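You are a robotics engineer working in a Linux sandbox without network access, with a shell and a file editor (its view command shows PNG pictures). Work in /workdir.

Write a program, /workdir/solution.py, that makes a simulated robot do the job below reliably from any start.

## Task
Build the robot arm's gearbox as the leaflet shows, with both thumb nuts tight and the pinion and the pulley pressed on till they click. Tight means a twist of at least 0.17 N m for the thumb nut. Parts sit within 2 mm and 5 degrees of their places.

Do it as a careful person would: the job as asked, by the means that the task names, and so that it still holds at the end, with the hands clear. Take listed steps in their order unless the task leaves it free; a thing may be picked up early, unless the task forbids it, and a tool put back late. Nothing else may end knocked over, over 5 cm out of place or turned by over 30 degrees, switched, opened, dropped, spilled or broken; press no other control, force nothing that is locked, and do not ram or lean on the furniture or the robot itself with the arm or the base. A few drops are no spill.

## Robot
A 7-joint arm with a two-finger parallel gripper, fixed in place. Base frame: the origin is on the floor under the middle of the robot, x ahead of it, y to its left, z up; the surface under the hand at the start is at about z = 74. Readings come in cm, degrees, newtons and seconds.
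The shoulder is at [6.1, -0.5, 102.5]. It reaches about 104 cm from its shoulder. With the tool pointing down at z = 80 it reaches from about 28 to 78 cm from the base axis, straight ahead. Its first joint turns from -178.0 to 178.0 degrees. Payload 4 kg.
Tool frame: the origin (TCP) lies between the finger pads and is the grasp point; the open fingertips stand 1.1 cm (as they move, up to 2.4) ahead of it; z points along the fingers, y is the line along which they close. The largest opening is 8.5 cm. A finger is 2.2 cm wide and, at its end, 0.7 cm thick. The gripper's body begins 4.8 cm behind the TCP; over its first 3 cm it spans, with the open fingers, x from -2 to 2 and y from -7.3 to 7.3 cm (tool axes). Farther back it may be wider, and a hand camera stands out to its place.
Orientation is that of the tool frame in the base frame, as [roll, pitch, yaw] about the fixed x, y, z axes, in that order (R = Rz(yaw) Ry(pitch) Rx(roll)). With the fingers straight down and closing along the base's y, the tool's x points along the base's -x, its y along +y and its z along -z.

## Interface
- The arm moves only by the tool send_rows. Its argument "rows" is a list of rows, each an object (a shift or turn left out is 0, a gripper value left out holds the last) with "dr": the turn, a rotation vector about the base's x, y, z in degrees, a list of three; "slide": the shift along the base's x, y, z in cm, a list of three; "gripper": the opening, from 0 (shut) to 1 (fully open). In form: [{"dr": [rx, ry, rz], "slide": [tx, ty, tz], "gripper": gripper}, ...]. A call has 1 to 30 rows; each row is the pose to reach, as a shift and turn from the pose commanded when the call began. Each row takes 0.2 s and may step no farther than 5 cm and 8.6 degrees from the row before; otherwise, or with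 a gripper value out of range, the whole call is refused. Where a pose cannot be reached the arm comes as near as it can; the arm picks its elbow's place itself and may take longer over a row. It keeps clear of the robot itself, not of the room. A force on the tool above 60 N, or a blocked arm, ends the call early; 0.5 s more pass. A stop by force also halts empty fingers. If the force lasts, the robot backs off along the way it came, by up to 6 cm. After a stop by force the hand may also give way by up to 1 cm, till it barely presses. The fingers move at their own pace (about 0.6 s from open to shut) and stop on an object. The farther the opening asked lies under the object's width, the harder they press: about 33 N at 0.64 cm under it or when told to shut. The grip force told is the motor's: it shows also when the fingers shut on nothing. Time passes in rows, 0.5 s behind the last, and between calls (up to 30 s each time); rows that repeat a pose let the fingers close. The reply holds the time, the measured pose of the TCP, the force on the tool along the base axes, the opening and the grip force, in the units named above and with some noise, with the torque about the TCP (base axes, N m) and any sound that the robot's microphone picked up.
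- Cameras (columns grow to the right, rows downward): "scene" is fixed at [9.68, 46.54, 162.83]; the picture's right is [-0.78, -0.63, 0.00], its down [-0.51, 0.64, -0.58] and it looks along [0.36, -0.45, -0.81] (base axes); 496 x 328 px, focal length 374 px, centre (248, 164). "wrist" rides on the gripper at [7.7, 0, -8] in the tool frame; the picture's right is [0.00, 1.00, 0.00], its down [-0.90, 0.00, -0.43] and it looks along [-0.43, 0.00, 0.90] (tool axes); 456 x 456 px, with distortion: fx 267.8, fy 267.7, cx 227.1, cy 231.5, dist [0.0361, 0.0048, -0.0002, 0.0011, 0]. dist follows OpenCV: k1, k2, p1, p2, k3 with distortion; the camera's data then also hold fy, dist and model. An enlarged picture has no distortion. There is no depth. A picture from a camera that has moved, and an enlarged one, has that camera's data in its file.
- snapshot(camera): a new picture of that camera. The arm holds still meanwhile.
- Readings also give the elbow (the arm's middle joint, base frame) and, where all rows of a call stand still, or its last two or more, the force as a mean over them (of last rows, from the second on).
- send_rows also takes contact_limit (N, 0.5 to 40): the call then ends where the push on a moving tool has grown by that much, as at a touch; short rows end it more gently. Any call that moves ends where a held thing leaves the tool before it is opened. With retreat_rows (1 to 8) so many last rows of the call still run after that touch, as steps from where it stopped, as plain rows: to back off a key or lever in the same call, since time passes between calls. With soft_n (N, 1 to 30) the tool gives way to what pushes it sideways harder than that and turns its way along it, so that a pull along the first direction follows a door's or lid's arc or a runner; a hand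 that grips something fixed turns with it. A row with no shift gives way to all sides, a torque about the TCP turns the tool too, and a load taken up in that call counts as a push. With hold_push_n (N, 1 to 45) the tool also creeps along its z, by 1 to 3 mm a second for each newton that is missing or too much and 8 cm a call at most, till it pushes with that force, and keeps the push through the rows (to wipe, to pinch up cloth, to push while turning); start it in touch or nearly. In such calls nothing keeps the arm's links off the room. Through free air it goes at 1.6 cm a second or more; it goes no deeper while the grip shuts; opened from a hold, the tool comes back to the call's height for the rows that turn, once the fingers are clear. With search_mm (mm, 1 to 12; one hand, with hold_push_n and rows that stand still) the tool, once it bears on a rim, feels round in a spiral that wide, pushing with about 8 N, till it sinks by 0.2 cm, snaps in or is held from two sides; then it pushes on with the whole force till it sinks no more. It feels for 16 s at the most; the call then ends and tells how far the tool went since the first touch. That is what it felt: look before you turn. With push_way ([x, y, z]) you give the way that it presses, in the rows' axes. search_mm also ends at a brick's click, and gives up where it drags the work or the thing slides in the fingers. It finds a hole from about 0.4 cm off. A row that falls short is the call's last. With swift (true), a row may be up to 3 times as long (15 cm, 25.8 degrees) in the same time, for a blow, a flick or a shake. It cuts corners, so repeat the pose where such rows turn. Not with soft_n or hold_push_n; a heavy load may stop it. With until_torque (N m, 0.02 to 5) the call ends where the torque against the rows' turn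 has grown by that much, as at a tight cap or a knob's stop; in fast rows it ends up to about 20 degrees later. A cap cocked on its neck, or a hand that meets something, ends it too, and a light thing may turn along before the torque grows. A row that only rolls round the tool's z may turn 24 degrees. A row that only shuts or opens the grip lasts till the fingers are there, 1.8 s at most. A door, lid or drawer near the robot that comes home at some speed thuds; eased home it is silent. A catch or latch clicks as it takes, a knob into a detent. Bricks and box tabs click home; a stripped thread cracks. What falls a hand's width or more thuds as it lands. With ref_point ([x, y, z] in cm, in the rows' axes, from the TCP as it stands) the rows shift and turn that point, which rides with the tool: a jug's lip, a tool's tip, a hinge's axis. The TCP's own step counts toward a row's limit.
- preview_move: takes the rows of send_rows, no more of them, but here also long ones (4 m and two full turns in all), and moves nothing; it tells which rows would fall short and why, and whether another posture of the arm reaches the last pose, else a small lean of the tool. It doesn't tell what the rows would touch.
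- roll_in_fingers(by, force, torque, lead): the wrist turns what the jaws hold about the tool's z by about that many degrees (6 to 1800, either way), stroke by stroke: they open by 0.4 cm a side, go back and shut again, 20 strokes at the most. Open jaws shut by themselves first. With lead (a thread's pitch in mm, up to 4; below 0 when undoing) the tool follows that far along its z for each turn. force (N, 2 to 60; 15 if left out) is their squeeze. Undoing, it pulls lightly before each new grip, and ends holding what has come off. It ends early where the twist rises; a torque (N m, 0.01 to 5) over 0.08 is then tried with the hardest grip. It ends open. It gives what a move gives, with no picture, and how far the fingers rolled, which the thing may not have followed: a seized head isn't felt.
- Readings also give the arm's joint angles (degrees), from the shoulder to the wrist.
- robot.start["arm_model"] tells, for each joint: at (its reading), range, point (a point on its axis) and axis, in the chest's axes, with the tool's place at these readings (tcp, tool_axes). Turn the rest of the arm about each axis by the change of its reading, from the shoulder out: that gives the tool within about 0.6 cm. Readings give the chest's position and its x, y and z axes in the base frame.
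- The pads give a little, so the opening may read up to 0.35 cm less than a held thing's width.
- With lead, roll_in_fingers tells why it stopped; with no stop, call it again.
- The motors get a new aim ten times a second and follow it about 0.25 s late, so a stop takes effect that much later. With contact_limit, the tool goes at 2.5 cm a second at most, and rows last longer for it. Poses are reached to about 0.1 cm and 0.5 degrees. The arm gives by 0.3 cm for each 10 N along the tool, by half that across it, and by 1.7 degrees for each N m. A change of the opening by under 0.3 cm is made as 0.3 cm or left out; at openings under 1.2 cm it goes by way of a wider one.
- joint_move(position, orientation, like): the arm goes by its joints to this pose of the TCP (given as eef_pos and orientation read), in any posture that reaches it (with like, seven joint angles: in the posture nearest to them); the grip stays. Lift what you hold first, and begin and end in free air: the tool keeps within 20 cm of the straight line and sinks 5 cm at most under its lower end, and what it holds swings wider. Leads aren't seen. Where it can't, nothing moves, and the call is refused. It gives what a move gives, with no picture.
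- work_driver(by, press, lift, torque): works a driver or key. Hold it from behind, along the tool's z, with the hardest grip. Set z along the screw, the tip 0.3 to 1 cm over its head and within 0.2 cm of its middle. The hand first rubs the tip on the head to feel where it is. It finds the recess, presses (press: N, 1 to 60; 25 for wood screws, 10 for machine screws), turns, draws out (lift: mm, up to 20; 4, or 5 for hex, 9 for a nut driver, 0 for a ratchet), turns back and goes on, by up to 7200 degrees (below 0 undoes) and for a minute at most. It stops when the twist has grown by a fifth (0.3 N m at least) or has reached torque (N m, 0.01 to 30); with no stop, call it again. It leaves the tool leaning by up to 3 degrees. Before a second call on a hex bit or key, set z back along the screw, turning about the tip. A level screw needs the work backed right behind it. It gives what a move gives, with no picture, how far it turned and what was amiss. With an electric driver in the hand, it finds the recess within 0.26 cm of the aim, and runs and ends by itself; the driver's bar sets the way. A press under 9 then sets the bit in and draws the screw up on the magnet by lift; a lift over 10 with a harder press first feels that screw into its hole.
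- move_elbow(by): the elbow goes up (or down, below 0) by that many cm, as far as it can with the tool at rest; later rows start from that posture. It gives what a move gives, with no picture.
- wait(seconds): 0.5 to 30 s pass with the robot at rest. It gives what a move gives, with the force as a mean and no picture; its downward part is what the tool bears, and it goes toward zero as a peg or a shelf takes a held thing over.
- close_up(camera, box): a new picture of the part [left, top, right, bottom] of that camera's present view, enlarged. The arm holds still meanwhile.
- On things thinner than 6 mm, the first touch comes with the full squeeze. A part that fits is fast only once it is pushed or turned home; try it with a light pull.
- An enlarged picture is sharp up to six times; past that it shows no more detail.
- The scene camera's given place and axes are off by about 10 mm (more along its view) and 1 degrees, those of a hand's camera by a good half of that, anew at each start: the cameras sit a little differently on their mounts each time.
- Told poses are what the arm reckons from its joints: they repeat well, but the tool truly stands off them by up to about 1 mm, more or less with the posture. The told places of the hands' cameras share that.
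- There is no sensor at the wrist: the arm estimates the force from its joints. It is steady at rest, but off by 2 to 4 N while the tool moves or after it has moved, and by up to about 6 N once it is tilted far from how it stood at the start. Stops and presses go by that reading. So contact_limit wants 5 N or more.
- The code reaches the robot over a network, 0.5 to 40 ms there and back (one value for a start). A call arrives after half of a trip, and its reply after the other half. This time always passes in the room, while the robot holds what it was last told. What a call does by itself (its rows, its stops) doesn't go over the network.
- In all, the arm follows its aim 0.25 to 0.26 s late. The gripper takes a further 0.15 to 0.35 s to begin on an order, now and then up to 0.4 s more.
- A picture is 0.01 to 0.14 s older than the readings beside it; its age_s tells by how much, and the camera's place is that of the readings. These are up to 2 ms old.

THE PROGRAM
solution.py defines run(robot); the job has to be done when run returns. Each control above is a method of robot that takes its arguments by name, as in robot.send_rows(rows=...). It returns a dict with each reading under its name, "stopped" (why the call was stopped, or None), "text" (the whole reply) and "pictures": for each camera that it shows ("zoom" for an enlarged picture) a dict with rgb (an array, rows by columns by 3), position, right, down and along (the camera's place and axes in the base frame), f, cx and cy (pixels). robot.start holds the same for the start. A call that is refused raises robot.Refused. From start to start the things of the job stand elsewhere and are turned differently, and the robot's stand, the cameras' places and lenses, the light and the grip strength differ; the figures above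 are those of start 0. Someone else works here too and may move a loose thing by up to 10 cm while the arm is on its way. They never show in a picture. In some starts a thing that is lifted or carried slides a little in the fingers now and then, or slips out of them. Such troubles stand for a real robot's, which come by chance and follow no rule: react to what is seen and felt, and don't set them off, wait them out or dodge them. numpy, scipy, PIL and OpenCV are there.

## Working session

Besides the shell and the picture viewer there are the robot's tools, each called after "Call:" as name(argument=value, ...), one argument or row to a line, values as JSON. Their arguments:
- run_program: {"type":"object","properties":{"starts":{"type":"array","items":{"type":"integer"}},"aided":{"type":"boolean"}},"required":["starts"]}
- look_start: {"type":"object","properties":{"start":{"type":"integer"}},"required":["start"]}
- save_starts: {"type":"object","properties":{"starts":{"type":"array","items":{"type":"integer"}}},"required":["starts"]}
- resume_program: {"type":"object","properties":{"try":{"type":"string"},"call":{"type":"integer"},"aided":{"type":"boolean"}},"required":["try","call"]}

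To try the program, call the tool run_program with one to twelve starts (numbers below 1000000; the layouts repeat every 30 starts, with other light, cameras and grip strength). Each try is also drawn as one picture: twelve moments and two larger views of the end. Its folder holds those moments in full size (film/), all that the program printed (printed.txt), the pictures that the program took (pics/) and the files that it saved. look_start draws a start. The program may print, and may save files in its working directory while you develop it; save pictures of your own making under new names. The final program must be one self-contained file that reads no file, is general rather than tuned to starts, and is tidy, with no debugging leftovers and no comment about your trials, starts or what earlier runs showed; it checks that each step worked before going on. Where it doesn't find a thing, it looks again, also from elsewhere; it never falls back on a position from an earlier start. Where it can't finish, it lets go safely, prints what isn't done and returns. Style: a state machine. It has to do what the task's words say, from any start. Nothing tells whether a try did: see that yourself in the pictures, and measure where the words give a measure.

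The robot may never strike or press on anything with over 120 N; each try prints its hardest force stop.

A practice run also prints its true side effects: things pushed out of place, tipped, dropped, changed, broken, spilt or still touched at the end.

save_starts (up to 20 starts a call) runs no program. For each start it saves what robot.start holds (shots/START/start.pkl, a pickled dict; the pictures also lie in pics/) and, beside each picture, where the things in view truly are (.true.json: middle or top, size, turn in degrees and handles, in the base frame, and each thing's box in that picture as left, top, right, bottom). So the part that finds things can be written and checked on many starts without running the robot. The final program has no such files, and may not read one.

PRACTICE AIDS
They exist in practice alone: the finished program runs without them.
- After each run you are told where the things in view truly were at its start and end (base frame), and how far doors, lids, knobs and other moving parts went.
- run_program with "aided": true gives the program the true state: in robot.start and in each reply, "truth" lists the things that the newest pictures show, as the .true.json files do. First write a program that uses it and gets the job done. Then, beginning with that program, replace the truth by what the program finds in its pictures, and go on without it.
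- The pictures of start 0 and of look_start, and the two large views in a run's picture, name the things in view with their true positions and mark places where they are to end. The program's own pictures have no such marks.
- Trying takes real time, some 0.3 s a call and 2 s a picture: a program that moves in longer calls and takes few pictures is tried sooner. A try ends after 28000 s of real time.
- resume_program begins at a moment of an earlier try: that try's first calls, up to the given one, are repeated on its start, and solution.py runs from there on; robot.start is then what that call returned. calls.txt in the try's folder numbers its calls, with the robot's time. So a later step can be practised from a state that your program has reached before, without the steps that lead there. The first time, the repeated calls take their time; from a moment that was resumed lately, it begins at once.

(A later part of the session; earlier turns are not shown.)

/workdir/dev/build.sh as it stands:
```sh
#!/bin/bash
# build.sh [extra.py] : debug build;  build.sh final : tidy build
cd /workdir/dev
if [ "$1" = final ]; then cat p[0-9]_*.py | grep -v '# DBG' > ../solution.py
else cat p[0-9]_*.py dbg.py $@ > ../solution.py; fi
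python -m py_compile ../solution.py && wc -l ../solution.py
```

```bash
cd /workdir/runs; for d in 030_start*; do echo "== $d"; grep -E "TROUBLE|EXCEPTION|press|roll" $d/log.txt | grep -v ELBOW | cut -c1-200 | head -24; done | head -150
```

```text
== 030_start35
[82] -- press pinion
[86] press [53.18 18.66 84.09] F [-7.4 -3.  22.8] M [-0.03, 0.06, -0.04] w 0.00 ['heard: snap']
[228] TROUBLE the short spacer is not where it was None T [([56.8, -18.8, 74.6], 0)]
[356] roll [56.56 17.18 88.32] F [-1.5 -1.7  1.6] M [0.22, -0.31, 0.0] w 3.24 ['fingers rolled: 880.0', 'strokes: 6']
[358] roll [56.55 17.18 88.04] F [-1.8 -1.3 -0.2] M [0.2, -0.26, -0.03] w 3.24 ['fingers rolled: 900.0', 'strokes: 6']
[360] roll [56.54 17.17 88.01] F [-0.7  0.9 -0.5] M [-0.03, -0.12, -0.02] w 3.24 ['fingers rolled: 373.0', 'strokes: 5', 'stopped: the twist at the wrist rose to the torque asked for']
[385] roll [39.38 23.75 88.07] F [-0.5 -1.4 -0.7] M [0.24, -0.06, 0.03] w 3.27 ['fingers rolled: 880.0', 'strokes: 6']
[387] roll [39.34 23.7  87.65] F [0.  0.3 1. ] M [0.04, -0.05, -0.03] w 3.32 ['fingers rolled: 900.0', 'strokes: 6']
[389] roll [39.35 23.74 87.74] F [-2.6 -1.8 -0.5] M [0.41, -0.37, 0.06] w 3.32 ['fingers rolled: 373.0', 'strokes: 5', 'stopped: the twist at the wrist rose to the torque asked for']
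[446] -- press pulley
[450] press [43.71 22.18 89.43] F [-4.1 -2.8 26.2] M [0.3, 0.01, -0.09] w 0.00 []
[451] press [43.7  22.16 89.31] F [-7.4 -4.4 34.4] M [0.17, 0.07, -0.06] w 0.00 ['heard: snap']
== 030_start36
[97] -- press pinion
[101] press [45.82 24.03 84.21] F [-7.4 -4.5 26. ] M [-0.05, -0.1, 0.18] w 0.00 []
[102] press [45.79 24.01 84.13] F [-9.  -5.7 34.3] M [-0.05, -0.11, 0.1] w 0.00 ['heard: snap']
[355] roll [45.69 27.62 88.19] F [-1.2  0.8 -0.8] M [-0.25, -0.17, -0.04] w 3.24 ['fingers rolled: 980.0', 'strokes: 6']
[357] roll [45.71 27.58 88.07] F [-0.1  1.2  0.4] M [-0.06, -0.1, 0.07] w 3.24 ['fingers rolled: 900.0', 'strokes: 6']
[359] roll [45.69 27.61 87.97] F [ 0.2  1.2 -1.7] M [-0.09, 0.16, -0.01] w 3.24 ['fingers rolled: 270.0', 'strokes: 4', 'stopped: the twist at the wrist rose to the torque asked for']
[384] roll [46.13  9.17 88.08] F [-1.1  0.5 -0.8] M [-0.35, -0.24, -0.06] w 3.24 ['fingers rolled: 1020.0', 'strokes: 6']
[386] roll [46.11  9.11 87.82] F [-2.   0.9 -0.7] M [0.0, -0.44, 0.02] w 3.24 ['fingers rolled: 900.0', 'strokes: 6']
[388] roll [46.18  9.12 87.82] F [ 0.   2.2 -1.2] M [-0.38, 0.06, -0.03] w 3.24 ['fingers rolled: 244.0', 'strokes: 4', 'stopped: the twist at the wrist rose to the torque asked for']
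[431] -- press pulley
[435] press [46.11 13.75 89.46] F [-8.  -2.4 24.7] M [-0.11, -0.24, 0.08] w 0.00 []
[436] press [46.11 13.75 89.35] F [-10.1  -3.1  34.6] M [-0.15, -0.14, 0.06] w 0.00 ['heard: snap']
== 030_start38
[83] -- press pinion
[87] press [53.94 34.9  84.13] F [-9.  -5.8 24.9] M [-0.32, 0.08, 0.13] w 0.00 ['heard: snap']
[346] roll [57.59 34.61 88.12] F [-1.  0.  0.] M [-0.03, -0.17, 0.05] w 3.26 ['fingers rolled: 860.0', 'strokes: 6']
[348] roll [57.59 34.64 88.04] F [-0.7  1.1 -1.5] M [-0.32, -0.11, -0.04] w 3.26 ['fingers rolled: 900.0', 'strokes: 6']
[350] roll [57.61 34.63 87.96] F [-0.1  1.2 -1. ] M [-0.21, -0.05, 0.02] w 3.26 ['fingers rolled: 399.0', 'strokes: 5', 'stopped: the twist at the wrist rose to the torque asked for']
[375] roll [39.22 35.88 88.22] F [-0.5 -0.2 -1.3] M [0.04, -0.16, 0.15] w 3.33 ['fingers rolled: 870.0', 'strokes: 6']
[377] roll [39.25 35.89 88.15] F [-0.1  0.3 -0.4] M [-0.14, -0.03, 0.01] w 3.26 ['fingers rolled: 900.0', 'strokes: 6']
[379] roll [39.25 35.87 88.1 ] F [-0.6  1.2  0.3] M [-0.23, -0.15, 0.11] w 3.26 ['fingers rolled: 373.0', 'strokes: 5', 'stopped: the twist at the wrist rose to the torque asked for']
[389] TROUBLE the bearing is not where it was None T [([37.0, 11.6, 74.5], 0)]
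[436] -- press pulley
[440] press [43.78 35.59 89.35] F [-4.8 -4.  24. ] M [-0.21, 0.16, 0.2] w 0.00 ['heard: snap']
== 030_start39
[83] -- press pinion
[87] press [52.67 18.78 84.07] F [-8.  -3.8 23.9] M [0.08, 0.32, 0.14] w 0.00 ['heard: snap']
[229] TROUBLE the short spacer is not where it was None T [([36.5, -3.6, 74.6], 0), ([52.4, 11.8, 80.9], 0, [1.2, -0.1, 6.9])]
[356] roll [52.35 22.24 88.18] F [-2.1 -2.1 -1.2] M [0.33, -0.26, -0.21] w 3.28 ['fingers rolled: 990.0', 'strokes: 6']
[358] roll [52.32 22.2  88.03] F [-1.8  0.6  1. ] M [0.13, -0.05, -0.05] w 3.28 ['fingers rolled: 900.0', 'strokes: 6']
[360] roll [52.34 22.23 87.97] F [-1.4 -2.1 -1. ] M [0.39, 0.01, -0.01] w 3.31 ['fingers rolled: 270.0', 'strokes: 4', 'stopped: the twist at the wrist rose to the torque asked for']
[398] roll [52.53  3.81 88.08] F [-1.7 -1.6 -1.6] M [0.22, -0.29, -0.04] w 3.24 ['fingers rolled: 1020.0', 'strokes: 6']
[400] roll [52.61  3.7  87.98] F [-0.6 -1.9 -0.8] M [0.28, 0.1, 0.0] w 3.24 ['fingers rolled: 900.0', 'strokes: 6']
[402] roll [52.58  3.74 87.9 ] F [-1.1 -3.1 -2.1] M [0.51, -0.24, -0.11] w 3.24 ['fingers rolled: 245.0', 'strokes: 4', 'stopped: the twist at the wrist rose to the torque asked for']
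[445] -- press pulley
[449] press [52.75  8.49 89.41] F [-4.  -2.8 25. ] M [0.24, 0.04, -0.04] w 0.00 []
[450] press [52.79  8.44 89.3 ] F [-6.3 -3.3 34. ] M [0.26, 0.12, -0.07] w 0.00 ['heard: snap']
== 030_start44
[83] -- press pinion
[87] press [51.04 10.68 84.1 ] F [-7.3 -0.6 24.9] M [-0.22, 0.14, -0.09] w 0.00 ['heard: snap']
[355] roll [53.01  7.7  88.1 ] F [ 1.7  3.1 -0.5] M [-0.69, 0.16, 0.05] w 3.25 ['fingers rolled: 860.0', 'strokes: 6']
[357] roll [53.12  7.7  87.87] F [-0.6  3.  -0.9] M [-0.59, -0.04, -0.16] w 3.25 ['fingers rolled: 900.0', 'strokes: 6']
[359] roll [53.11  7.76 87.77] F [-1.   1.9 -1.7] M [-0.42, -0.24, -0.08] w 3.25 ['fingers rolled: 399.0', 'strokes: 5', 'stopped: the twist at the wrist rose to the torque asked for']
[384] roll [42.39 22.64 88.08] F [-1.4 -0.4  0.2] M [-0.11, -0.36, -0.13] w 3.25 ['fingers rolled: 850.0', 'strokes: 6']
[386] roll [42.27 22.6  87.87] F [-1.9 -0.3 -2.9] M [-0.03, -0.3, -0.01] w 3.25 ['fingers rolled: 900.0', 'strokes: 6']
[388] roll [42.31 22.58 87.72] F [ 0.   1.8 -0.2] M [-0.39, -0.06, 0.08] w 3.25 ['fingers rolled: 406.0', 'strokes: 5', 'stopped: the twist at the wrist rose to the torque asked for']
[431] -- press pulley
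[435] press [45.22 18.99 89.42] F [-2.4 -1.  24.7] M [-0.28, 0.23, -0.07] w 0.00 []
[436] press [45.2  18.99 89.33] F [-5.6 -2.9 35. ] M [-0.19, 0.11, -0.09] w 0.00 ['heard: snap']
== 030_start48
[85] -- press pinion
[89] press [57.61 28.58 84.13] F [-8.1 -5.6 24.1] M [0.03, 0.32, 0.22] w 0.00 []
[90] press [57.6  28.59 84.05] F [-11.8  -8.7  34.3] M [0.07, 0.33, 0.31] w 0.00 ['heard: snap']
[331] TROUBLE the fingers could not get round the bridge None T [([69.0, 24.9, 74.5], 0, [-2.1, 11.5, 0.5])]
[382] roll [57.4  32.15 88.11] F [-1.  -1.2  0.3] M [0.18, -0.12, 0.08] w 3.24 ['fingers rolled: 960.0', 'strokes: 6']
[384] roll [57.56 32.16 87.96] F [-0.2  0.   0.7] M [-0.07, 0.13, 0.0] w 3.24 ['fingers rolled: 900.0', 'strokes: 6']
[386] roll [57.44 32.18 87.85] F [ 0.2 -2.2  0.2] M [0.31, -0.02, -0.09] w 3.24 ['fingers rolled: 296.0', 'strokes: 4', 'stopped: the twist at the wrist rose to the torque asked for']
[411] roll [57.45 13.73 88.2 ] F [ 0.4 -1.3 -0.8] M [0.2, 0.18, 0.12] w 3.24 ['fingers rolled: 990.0', 'strokes: 6']
[413] roll [57.43 13.71 88.16] F [ 0.2 -2.3  0.2] M [0.29, 0.14, 0.03] w 3.24 ['fingers rolled: 900.0', 'strokes: 6']
[415] roll [57.44 13.7  88.14] F [ 0.5 -1.4  0.3] M [0.28, 0.19, 0.06] w 3.20 ['fingers rolled: 270.0', 'strokes: 4', 'stopped: the twist at the wrist rose to the torque asked for']
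[445] TROUBLE stopped in row 9: the held thing left the tool; the commanded pose is now the measured one stopped in row 9: the held thing left the tool; the commanded pose is now the measured one T [(
[460] TROUBLE the fingers missed the bearing None T [([55.1, 35.7, 74.5], 0)]
[481] TROUBLE stopped in row 2: the held thing left the tool; the commanded pose is now the measured one stopped in row 2: the held thing left the tool; the commanded pose is now the measured one T [(
[545] -- press pulley
[549] press [57.73 18.3  89.39] F [-4.4 -4.3 24.6] M [0.15, 0.02, 0.19] w 0.00 []
[550] press [57.75 18.31 89.27] F [-8.  -5.  34.8] M [0.05, -0.09, 0.14] w 0.00 ['heard: snap']
== 030_start61
[80] -- press pinion
[84] press [52.62  3.54 84.11] F [-8.3 -0.9 26. ] M [0.03, 0.07, 0.15] w 0.00 ['heard: snap']
[354] roll [52.53  7.24 88.21] F [-0.3  1.7  1.4] M [-0.22, -0.06, -0.03] w 3.23 ['fingers rolled: 1010.0', 'strokes: 6']
[356] roll [52.41  7.18 88.09] F [0.4 2.5 1.3] M [-0.39, 0.03, -0.13] w 3.23 ['fingers rolled: 900.0', 'strokes: 6']
[358] roll [52.43  7.2  88.07] F [1.3 3.5 1.3] M [-0.47, 0.24, -0.12] w 3.23 ['fingers rolled: 245.0', 'strokes: 4', 'stopped: the twist at the wrist rose to the torque asked for']
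[383] roll [ 52.35 -11.19  88.18] F [-1.2  1.4 -0.2] M [-0.06, -0.3, -0.15] w 3.23 ['fingers rolled: 850.0', 'strokes: 6']
[385] roll [ 52.44 -11.3   88.08] F [0.  3.6 2.4] M [-0.31, -0.2, -0.14] w 3.23 ['fingers rolled: 900.0', 'strokes: 6']
[387] roll [ 52.5  -11.29  87.89] F [ 0.4  0.5 -1.8] M [0.09, 0.03, -0.1] w 3.23 ['fingers rolled: 399.0', 'strokes: 5', 'stopped: the twist at the wrist rose to the torque asked for']
[424] TROUBLE stopped in row 8: the held thing left the tool; the commanded pose is now the measured one stopped in row 8: the held thing left the tool; the commanded pose is now the measured one T []
[453] -- press pulley
[457] press [52.57 -6.59 89.43] F [-2.6  1.1 25.4] M [0.01, 0.42, 0.02] w 0.00 []
[458] press [52.59 -6.61 89.36] F [-7.2  2.4 35.2] M [-0.05, 0.45, 0.05] w 0.00 ['heard: snap']
== 030_start62
[97] -- press pinion
[101] press [49.01 34.2  84.07] F [-5.4 -4.5 24.3] M [-0.22, 0.26, 0.02] w 0.00 ['heard: snap']
[370] roll [52.54 33.81 88.14] F [-0.6  0.9 -0.3] M [-0.11, -0.07, -0.13] w 3.23 ['fingers rolled: 860.0', 'strokes: 6']
[372] roll [52.53 33.82 87.85] F [-0.9  1.5  0.9] M [-0.29, -0.28, -0.13] w 3.21 ['fingers rolled: 900.0', 'strokes: 6']
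[374] roll [52.53 33.85 87.81] F [1.4 0.4 0.7] M [-0.05, 0.1, -0.23] w 3.21 ['fingers rolled: 373.0', 'strokes: 5', 'stopped: the twist at the wrist rose to the torque asked for']
[399] roll [34.31 36.27 88.  ] F [-1.4  0.9  0.2] M [-0.05, -0.12, -0.12] w 3.23 ['fingers rolled: 870.0', 'strokes: 6']
[401] roll [34.29 36.22 87.9 ] F [0.5 0.6 0.9] M [-0.13, 0.12, -0.17] w 3.23 ['fingers rolled: 900.0', 'strokes: 6']
[403] roll [34.19 36.18 87.79] F [0.3 1.8 1.8] M [-0.2, 0.0, -0.16] w 3.21 ['fingers rolled: 372.0', 'strokes: 5', 'stopped: the twist at the wrist rose to the torque asked for']
[460] -- press pulley
[464] press [38.95 35.65 89.42] F [-4.1 -2.9 25.3] M [-0.07, -0.13, -0.25] w 0.00 []
[465] press [38.95 35.66 89.3 ] F [-6.5 -5.2 34.9] M [-0.28, 0.07, -0.21] w 0.00 ['heard: snap']
```

```bash
cd /workdir/dev; ./build.sh final; python /tmp/unused.py; awk 'length>120' ../solution.py; sed -n 1,520p ../solution.py
```

```text
2087 ../solution.py
once __post_init__
attrs never read set()
undefined set()
"""Builds the gearbox of the leaflet with the wrist camera and a parallel gripper.

Lengths are in cm, angles in degrees and forces in newtons, in the robot's base frame.
"""
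import copy
import itertools
import math
import re
from dataclasses import dataclass, field
from functools import cached_property, lru_cache
from typing import NamedTuple

import cv2
import numpy as np
from scipy.optimize import least_squares
from scipy.spatial.transform import Rotation

TABLE = 74.0
UP = np.array([0.0, 0.0, 1.0])


class Trouble(Exception):
    """A step cannot be done."""


# ---------------------------------------------------------------- geometry

def turn(vector):
    """The rotation matrix of a rotation vector."""
    return cv2.Rodrigues(np.radians(np.asarray(vector, float)))[0]


def turn_vector(matrix):
    return Rotation.from_matrix(matrix).as_rotvec(degrees=True)


def wrap(angle, period=360.0):
    return (angle + period / 2) % period - period / 2


def heading(angle):
    return np.array([math.cos(math.radians(angle)), math.sin(math.radians(angle)), 0.0])


def bearing_of(vector):
    return math.degrees(math.atan2(vector[1], vector[0]))


def at_height(point, z):
    return np.array([point[0], point[1], z], float)


def apart(a, b):
    """The distance of two points as seen from above."""
    return math.hypot(a[0] - b[0], a[1] - b[1])


def unit(vector):
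    return vector / np.linalg.norm(vector, axis=-1, keepdims=True)


def hand_axes(yaw, lean=0.0):
    """Tool axes with the camera toward yaw and the fingers leaning that way, closing level."""
    along = heading(yaw)
    return np.column_stack([along, np.cross(-UP, along), -UP]) @ turn([0, lean, 0])


# ---------------------------------------------------------------- the arm

SHOULDER = np.array([6.1, 0.0, 102.5])
UPPER_ARM, FOREARM, HAND_LENGTH = 42.08, 31.43, 30.95
FULL_OPENING = 8.5


def azimuth(point):
    return bearing_of(np.asarray(point) - SHOULDER)


def tip_reach(opening):
    """How far the fingertips stand ahead of the TCP."""
    return float(np.interp(opening, [0, 1.7, 2.6, 3.8, 5.1, 6.8, 8.5],
                           [2.38, 2.42, 2.39, 2.29, 2.08, 1.66, 1.09]))


def posture(position, axes, leeway=0.0):
    """Joint angles with the elbow up for this pose, or None if it is not well within reach."""
    span = position - HAND_LENGTH * axes[:, 2] - SHOULDER
    length = np.linalg.norm(span)
    if not 26 - leeway < length < 72.3 + leeway or math.hypot(span[0], span[1]) < 16 - leeway:
        return None
    swing = bearing_of(span)
    rise = math.asin(span[2] / length) + math.acos(
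        (UPPER_ARM ** 2 + length ** 2 - FOREARM ** 2) / (2 * UPPER_ARM * length))
    upper = math.cos(rise) * heading(swing) + math.sin(rise) * UP
    fore = unit(span - UPPER_ARM * upper)
    side = heading(swing + 90)
    wrist = np.column_stack([np.cross(side, fore), side, fore]).T @ axes
    joints = np.array([swing, 90 - math.degrees(rise), 0.0, math.degrees(math.acos(upper @ fore)),
                       -bearing_of(wrist[:, 2]), math.degrees(math.acos(np.clip(wrist[2, 2], -1, 1))),
                       wrap(180 - math.degrees(math.atan2(wrist[2, 1], -wrist[2, 0])))])
    free = (abs(joints[4]) < 80 + 15 * leeway and 8 - 5 * leeway < joints[5] < 113 + 3 * leeway
            and abs(joints[6]) < 158 + 12 * leeway)
    return joints if free else None


def within_reach(point, yaw, lean, limit=99.0):
    """The station at this point, drawn toward the robot as far as its reach or the limit asks."""
    for out in np.arange(min(apart(point, SHOULDER), limit), 20.0, -0.5):
        place = at_height(SHOULDER + out * heading(azimuth(point)), point[2])
        if posture(place, hand_axes(yaw, lean)) is not None:
            return place, yaw, lean
    return np.asarray(point, float), yaw, lean


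def arc(start, end, step=4.5):
    """The poses between two stations (position, yaw, lean), on a way round the robot's base."""
    first, last = (np.array([azimuth(point), apart(point, SHOULDER), point[2], yaw, lean])
                   for point, yaw, lean in (start, end))
    last[3] = last[0] + wrap(last[3] - last[0])
    change = last - first
    length = np.linalg.norm([math.radians(change[0]) * max(first[1], last[1]), change[1], change[2]])
    count = max(1, math.ceil(max(length, 0.6 * math.hypot(change[3], change[4])) / step))
    stations = first + change * np.linspace(0, 1, count + 1)[1:, None]
    return [(at_height(SHOULDER + out * heading(around), z), hand_axes(yaw, lean))
            for around, out, z, yaw, lean in stations]


class Arm:
    """Moves the hand to absolute poses and keeps the latest readings."""

    def __init__(self, robot):
        self.robot = robot
        self.clicks = 0
        self.read(robot.start)
        self.aim, self.aim_axes = self.position.copy(), self.axes.copy()

    def read(self, reply):
        self.reply = reply
        self.position = np.array(reply["eef_pos"], float)
        self.axes = Rotation.from_euler("xyz", reply["orientation"], degrees=True).as_matrix()
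        self.width = reply["width"]
        self.joints = np.array(reply["joint angles"], float)
        self.stopped = reply["stopped"]
        self.clicks += bool(re.search(r"heard:.*(snap|click)", reply["text"]))

    @property
    def yaw(self):
        """The way the camera side points, counted so that the wrist never passes its stop."""
        middle = self.joints[0] + self.joints[6]
        return middle + wrap(bearing_of(self.axes[:, 1]) + 90 - middle)

    @property
    def lean(self):
        return math.degrees(math.atan2(self.axes[2, 0], -self.axes[2, 2]))

    @property
    def station(self):
        return self.aim, self.yaw, self.lean

    @property
    def twisted(self):
        """Whether the wrist has flipped out of the posture."""
        return abs(self.joints[4]) > 110 or self.joints[5] < -10

    def trust_readings(self, share=1.0):
        """Draws the pose believed to be commanded toward the measured one."""
        self.aim = self.aim + share * (self.position - self.aim)
        self.aim_axes = turn(share * turn_vector(self.axes @ self.aim_axes.T)) @ self.aim_axes

    def follow(self, poses, opening=None, **options):
        """Runs through poses, one a row; says whether all were run."""
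        while poses:
            batch, poses = poses[:30], poses[30:]
            rows = []
            for position, axes in batch:
                rows.append({"slide": (position - self.aim).tolist(),
                             "dr": turn_vector(axes @ self.aim_axes.T).tolist()})
                if opening is not None:
                    rows[-1]["gripper"] = min(max(opening / FULL_OPENING, 0.0), 1.0)
            self.read(self.robot.send_rows(rows=rows, **options))
            if "out of reach" in self.reply["text"]:
                self.trust_readings()
                return False
            if self.stopped:
                line = batch[-1][0] - self.aim
                gone = (self.position - self.aim) @ line / max(line @ line, 1e-9)
                self.aim = self.aim + gone * line
                if np.linalg.norm(self.aim - self.position) > 0.3:
                    self.aim = self.position.copy()
                if np.linalg.norm(turn_vector(batch[-1][1] @ self.aim_axes.T)) > 1.0:
                    self.aim_axes = self.axes.copy()
                return False
            self.aim, self.aim_axes = batch[-1]
        return True

    def line(self, position, axes=None, step=4.5, opening=None, **options):
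        """A straight move with the shortest turn."""
        axes = self.aim_axes if axes is None else axes
        shift, twist = np.asarray(position, float) - self.aim, turn_vector(axes @ self.aim_axes.T)
        count = max(1, math.ceil(np.linalg.norm(shift) / step), math.ceil(np.linalg.norm(twist) / 8))
        return self.follow([(self.aim + shift * k / count, turn(twist * k / count) @ self.aim_axes)
                            for k in range(1, count + 1)], opening, **options)

    def swing(self, stations, opening=None):
        """A move through free air, by way of stations (position, yaw, lean)."""
        poses, start = [], self.station
        for end in stations:
            if np.linalg.norm(end[0] - start[0]) + abs(wrap(end[1] - start[1])) + abs(end[2] - start[2]) > 0.5:
                poses += arc(start, end)
                poses.append(poses[-1])
                start = (end[0], azimuth(end[0]) + wrap(end[1] - azimuth(end[0])), end[2])
        poses[-1:] = [(end[0], hand_axes(*end[1:]))]
        parts = math.ceil(len(poses) / 24)
        done = all(self.follow(poses[len(poses) * k // parts:len(poses) * (k + 1) // parts], opening)
                   for k in range(parts))
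        self.trust_readings(0.3 if np.linalg.norm(self.position - self.aim) < 0.3 else 0.0)
        return done

    def unfold(self, position, yaw, lean):
        """Takes up the elbow-up posture that all later moves keep."""
        axes = hand_axes(yaw, lean)
        self.read(self.robot.joint_move(
            position=np.asarray(position, float).tolist(), like=posture(position, axes).tolist(),
            orientation=Rotation.from_matrix(axes).as_euler("xyz", degrees=True).tolist()))
        self.trust_readings()

    def lift_elbow(self):
        """Brings back an elbow that has wandered aside."""
        if abs(self.joints[2]) > 30:
            self.read(self.robot.move_elbow(by=30))

    def push(self, force, rows=10, **options):
        """Bears down with a force."""
        self.read(self.robot.send_rows(rows=[{}] * rows, hold_push_n=force, **options))
        self.trust_readings()

    def rise(self, height, step=1.0):
        done = self.line(self.aim + height * UP, step=step)
        if np.linalg.norm(self.position - self.aim) > 0.2:
            self.trust_readings()
        return done

    def grip(self, opening):
        self.read(self.robot.send_rows(rows=[{"gripper": min(max(opening / FULL_OPENING, 0.0), 1.0)}]))


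# ---------------------------------------------------------------- shapes

class Shape:
    """A body in its own axes (z up from its foot): its solid, and the edges a picture shows."""

    SPACING = 0.09
    SKIN = 0.03
    MARCH = np.r_[0.1, 0.2, 0.32, 0.46, np.arange(0.62, 20.0, 0.25)]

    def __init__(self):
        self.drums, self.slabs, self.bores, self.lines = [], [], [], []
        self.last_eye, self.last_edges = np.full(3, np.inf), None

    def line(self, start, end, weight=1.0, spacing=SPACING):
        span = np.subtract(end, start, dtype=float)
        count = max(2, round(np.linalg.norm(span) / spacing))
        points = start + span * ((np.arange(count) + 0.5) / count)[:, None]
        return np.column_stack([points, np.tile(unit(span), (count, 1)), np.full(count, weight)])

    def ring(self, radius, z, x=0.0, weight=1.0):
        angle = np.linspace(0, 2 * np.pi, max(24, round(2 * np.pi * radius / self.SPACING)), endpoint=False)
        c, s, one = np.cos(angle), np.sin(angle), np.ones_like(angle)
        self.lines.append(np.column_stack([x + radius * c, radius * s, z * one, -s, c, 0 * one, weight * one]))
        return self

    def drum(self, radius, low, high, x=0.0, bevels=(0.0, 0.0)):
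        """An upright cylinder, with the bevels of its lower and upper rim."""
        self.drums.append((x, radius, low, high, bevels, True))
        for z, bevel, inward in ((low, bevels[0], 1), (high, bevels[1], -1)):
            self.ring(radius - bevel, z, x)
            if bevel:
                self.ring(radius, z + inward * bevel, x, 0.6)
        return self

    def bore(self, radius, low, high, x=0.0, bevel=0.0):
        self.bores.append((x, radius, low, high, bevel))
        for z, inward in ((low, 1), (high, -1)):
            self.ring(radius, z + inward * bevel, x)
            if bevel:
                self.ring(radius + bevel, z, x, 0.4)
        return self

    def gear(self, teeth, root, tip, low, high):
        self.drums.append((0.0, (root + tip) / 2 - 0.1, low, high, (0.0, 0.0), False))
        for k in range(teeth):
            spin = turn([0, 0, 360 * k / teeth])
            for z, inward in ((low, 1), (high, -1)):
                for side in (-1, 1):
                    flank = [root, side * 0.12, z + inward * 0.04], [tip, side * 0.03, z + inward * 0.04]
                    self.lines.append(self.line(spin @ flank[0], spin @ flank[1], 0.7))
                gap = turn([0, 0, 180 / teeth]) @ spin
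                self.lines.append(self.line(gap @ [root, -0.08, z], gap @ [root, 0.08, z], 0.7))
        return self

    def slab(self, low, high):
        """A box between two corners."""
        self.slabs.append((np.array(low, float), np.array(high, float)))
        corners = [(low[0], low[1]), (high[0], low[1]), (high[0], high[1]), (low[0], high[1])]
        for z in (low[2], high[2]):
            for k in range(4):
                self.lines.append(self.line((*corners[k - 1], z), (*corners[k], z), 1.0, 0.2))
        return self

    def contains(self, points):
        x, y, z = np.moveaxis(points, -1, 0)
        inside = np.zeros(x.shape, bool)
        for at, radius, low, high, bevels, _ in self.drums:
            room = radius - np.maximum(np.maximum(bevels[0] - (z - low), bevels[1] - (high - z)), 0)
            inside |= (np.hypot(x - at, y) < room - self.SKIN) & (z > low + self.SKIN) & (z < high - self.SKIN)
        for low, high in self.slabs:
            inside |= ((points > low + self.SKIN) & (points < high - self.SKIN)).all(-1)
        for at, radius, low, high, bevel in self.bores:
            room = radius + np.maximum(bevel - np.minimum(z - low, high - z), 0)
            inside &= ~((np.hypot(x - at, y) < room + self.SKIN) & (z > low - self.SKIN) & (z < high + self.SKIN))
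        return inside

    @cached_property
    def ball(self):
        """The middle and the radius of a ball that holds the shape."""
        points = np.vstack(list(self.hulls()) or [np.zeros(3)])
        middle = (points.min(0) + points.max(0)) / 2
        return middle, np.linalg.norm(points - middle, axis=1).max() + 0.05

    @cached_property
    def boxes(self):
        """The low and the high corners of a box round each convex piece."""
        return np.array([(points.min(0), points.max(0)) for points in self.hulls()]).transpose(1, 0, 2)

    def hides(self, points, eye):
        rays, (middle, radius) = unit(eye - points), self.ball
        nearest = ((middle - points) * rays).sum(1)
        hidden = np.linalg.norm(points + nearest[:, None] * rays - middle, axis=1) < radius
        steps = np.maximum(nearest[hidden] - radius, 0)[:, None] + self.MARCH[self.MARCH < 2 * radius]
        hidden[hidden] = self.contains(points[hidden, None] + steps[..., None] * rays[hidden, None]).any(1)
        return hidden

    def edges(self, eye):
        """Rows of point, tangent and weight for the edges that can be seen from eye."""
        if np.linalg.norm(eye - self.last_eye) > 0.25:
            self.last_eye, self.last_edges = eye, self.trace(eye)
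        return self.last_edges

    def trace(self, eye):
        lines = list(self.lines)
        for x, radius, low, high, bevels, smooth in self.drums:
            if smooth and high - low > 0.5 and apart(eye, (x, 0)) > 0.12 * abs(eye[2]) + radius:
                way = bearing_of(eye - [x, 0, 0])
                spread = math.degrees(math.acos(radius / apart(eye, (x, 0))))
                spacing = self.SPACING / (apart(eye, (x, 0)) / np.linalg.norm(eye - [x, 0, high]))
                for side in (-1, 1):
                    foot = [x, 0, 0] + radius * heading(way + side * spread)
                    lines.append(self.line(at_height(foot, low + bevels[0]),
                                           at_height(foot, high - bevels[1]), 1.0, spacing))
        lines = np.vstack(lines)
        return lines[~self.hides(lines[:, :3], eye)]

    @cached_property
    def cloud(self):
        """Points all over the outside."""
        points = []
        for x, radius, low, high, _, smooth in self.drums:
            rim = np.array([heading(a) for a in range(0, 360, 15 if radius > 1.2 else 45)])
            points += [[x, 0, z] + (radius if smooth else radius + 0.3) * share * rim
                       for z in np.linspace(low, high, math.ceil(high - low) + 1) for share in (0.5, 1.0)]
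        for low, high in self.slabs:
            grid = np.meshgrid(*[np.linspace(a, b, math.ceil((b - a) / 0.7) + 1) for a, b in zip(low, high)])
            points.append(np.column_stack([axis.ravel() for axis in grid]))
        return np.vstack(points)

    def hulls(self):
        """The corner points of each convex piece."""
        rim = np.array([heading(a) for a in range(0, 360, 20)])
        for x, radius, low, high, _, smooth in self.drums:
            yield np.vstack([[x, 0, z] + (radius if smooth else radius + 0.3) * rim for z in (low, high)])
        for low, high in self.slabs:
            yield np.array([[x, y, z] for x in (low[0], high[0]) for y in (low[1], high[1])
                            for z in (low[2], high[2])])


class Assembly(Shape):
    """Several things as one shape."""

    def __init__(self, members):
        super().__init__()
        self.members = list(members)

    def hides(self, points, eye):
        return np.any([thing.shape.hides(thing.local(points), thing.local(eye)) for thing in self.members], 0)

    def trace(self, eye):
        return np.vstack([np.column_stack(thing.edges(eye, [other for other in self.members if other is not thing]))
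                          for thing in self.members])

    def hulls(self):
        return [points for thing in self.members for points in thing.hulls()]

    @cached_property
    def cloud(self):
        return np.vstack([thing.world(thing.shape.cloud) for thing in self.members])


@dataclass(eq=False)
class Thing:
    """A shape at a place."""
    kind: str
    position: np.ndarray
    axes: np.ndarray = field(default_factory=lambda: np.eye(3))
    score: float = 0.0
    shape: Shape = None

    def __post_init__(self):
        self.position = np.array(self.position, float)
        self.shape = self.shape or SHAPES[self.kind]

    def world(self, points):
        return np.asarray(points, float) @ self.axes.T + self.position

    def local(self, points):
        return (np.asarray(points, float) - self.position) @ self.axes

    def moved(self, shift=(0, 0, 0), twist=(0, 0, 0), pivot=None):
        spin = turn(twist)
        pivot = self.position if pivot is None else pivot
        return Thing(self.kind, pivot + spin @ (self.position - pivot) + shift, spin @ self.axes,
                     self.score, self.shape)

    def foot_down(self):
        """The same thing; if its ends are alike, with the lower one called its foot."""
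        flip = self.kind in SYMMETRIC and self.tilt > 90
        return self.moved(twist=180 * flip * self.axes[:, 0], pivot=self.middle)

    def relative_to(self, other):
        return Thing(self.kind, other.local(self.position), other.axes.T @ self.axes, self.score, self.shape)

    def carried_by(self, other):
        """The inverse of relative_to."""
        return Thing(self.kind, other.world(self.position), other.axes @ self.axes, self.score, self.shape)

    def edges(self, eye, screens=()):
        """Points, tangents and weights of the edges seen from eye, past the screening things."""
        lines = self.shape.edges(self.local(eye))
        points = self.world(lines[:, :3])
        seen = np.ones(len(points), bool)
        for screen in screens:
            seen &= ~screen.shape.hides(screen.local(points), screen.local(eye))
        return points[seen], lines[seen, 3:6] @ self.axes.T, lines[seen, 6]

    def hulls(self):
        return [self.world(points) for points in self.shape.hulls()]

    def pieces(self):
        if isinstance(self.shape, Assembly):
            return [member.carried_by(self) for member in self.shape.members]
        return [self]

    @property
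    def yaw(self):
        return bearing_of(self.axes[:, 0])

    @property
    def tilt(self):
        return math.degrees(math.acos(np.clip(self.axes[2, 2], -1, 1)))

    @property
    def floor(self):
        """The height of its lowest point."""
        return min(points[:, 2].min() for points in self.hulls())

    @property
    def top(self):
        return max(points[:, 2].max() for points in self.hulls())

    @property
    def toppled(self):
        return self.tilt > (35 if self.kind == "bridge" else 8)

    @property
    def middle(self):
        return self.world(self.shape.ball[0])


# Places along the frame, and heights over its foot.
MOTOR, AXLES, STUDS = -5.6, (-2.2, 1.2, 4.6), (-9.2, 9.2)
PLATE, BOSS, MOTOR_TOP, STUD_TOP = 6.2, 6.3, 7.6, 12.1
AXLE_FOOT, AXLE_TOP = 5.0, 10.8
RACK_SLOTS, RACK_FLOOR = (-4.4, 0.0, 4.4), 0.4


def frame_shape():
    shape = Shape().slab((-10.4, -3.2, 5.2), (10.4, 3.2, PLATE))
    shape.slabs.append((np.array([-10.8, -4.0, 0.0]), np.array([10.8, 4.0, 0.4])))
    shape.ring(0.85, PLATE + 0.05, MOTOR).drum(0.25, BOSS, MOTOR_TOP, MOTOR, (0, 0.07))
    for x in AXLES:
        shape.ring(0.85, BOSS, x, 0.5).ring(0.5, BOSS, x, 0.7).ring(0.41, PLATE, x, 2.0)
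    for x in STUDS:
        shape.drum(0.3, PLATE, STUD_TOP, x, (0, 0.1))
    return shape


def bridge_shape():
    shape = Shape().slab((-10.4, -2.4, 0), (10.4, 2.4, 1.0))
    for x in AXLES[:2]:
        shape.bore(0.43, 0, 1.0, x, 0.09)
    for x in STUDS:
        shape.bore(0.34, 0, 1.0, x, 0.09)
    shape.bores.append((AXLES[2], 1.77, 0.5, 1.2, 0.0))
    return shape.bore(1.09, 0, 0.5, AXLES[2]).ring(1.77, 0.9, AXLES[2]).ring(1.87, 1.0, AXLES[2], 0.6)


def rack_shape():
    shape = Shape().slab((-6.2, -1.5, 0.3), (6.2, 1.5, 1.8)).slab((-6.2, -2.1, 0), (6.2, 2.1, 0.3))
    for x in RACK_SLOTS:
        shape.bore(0.44, RACK_FLOOR, 1.8, x)
    return shape
```

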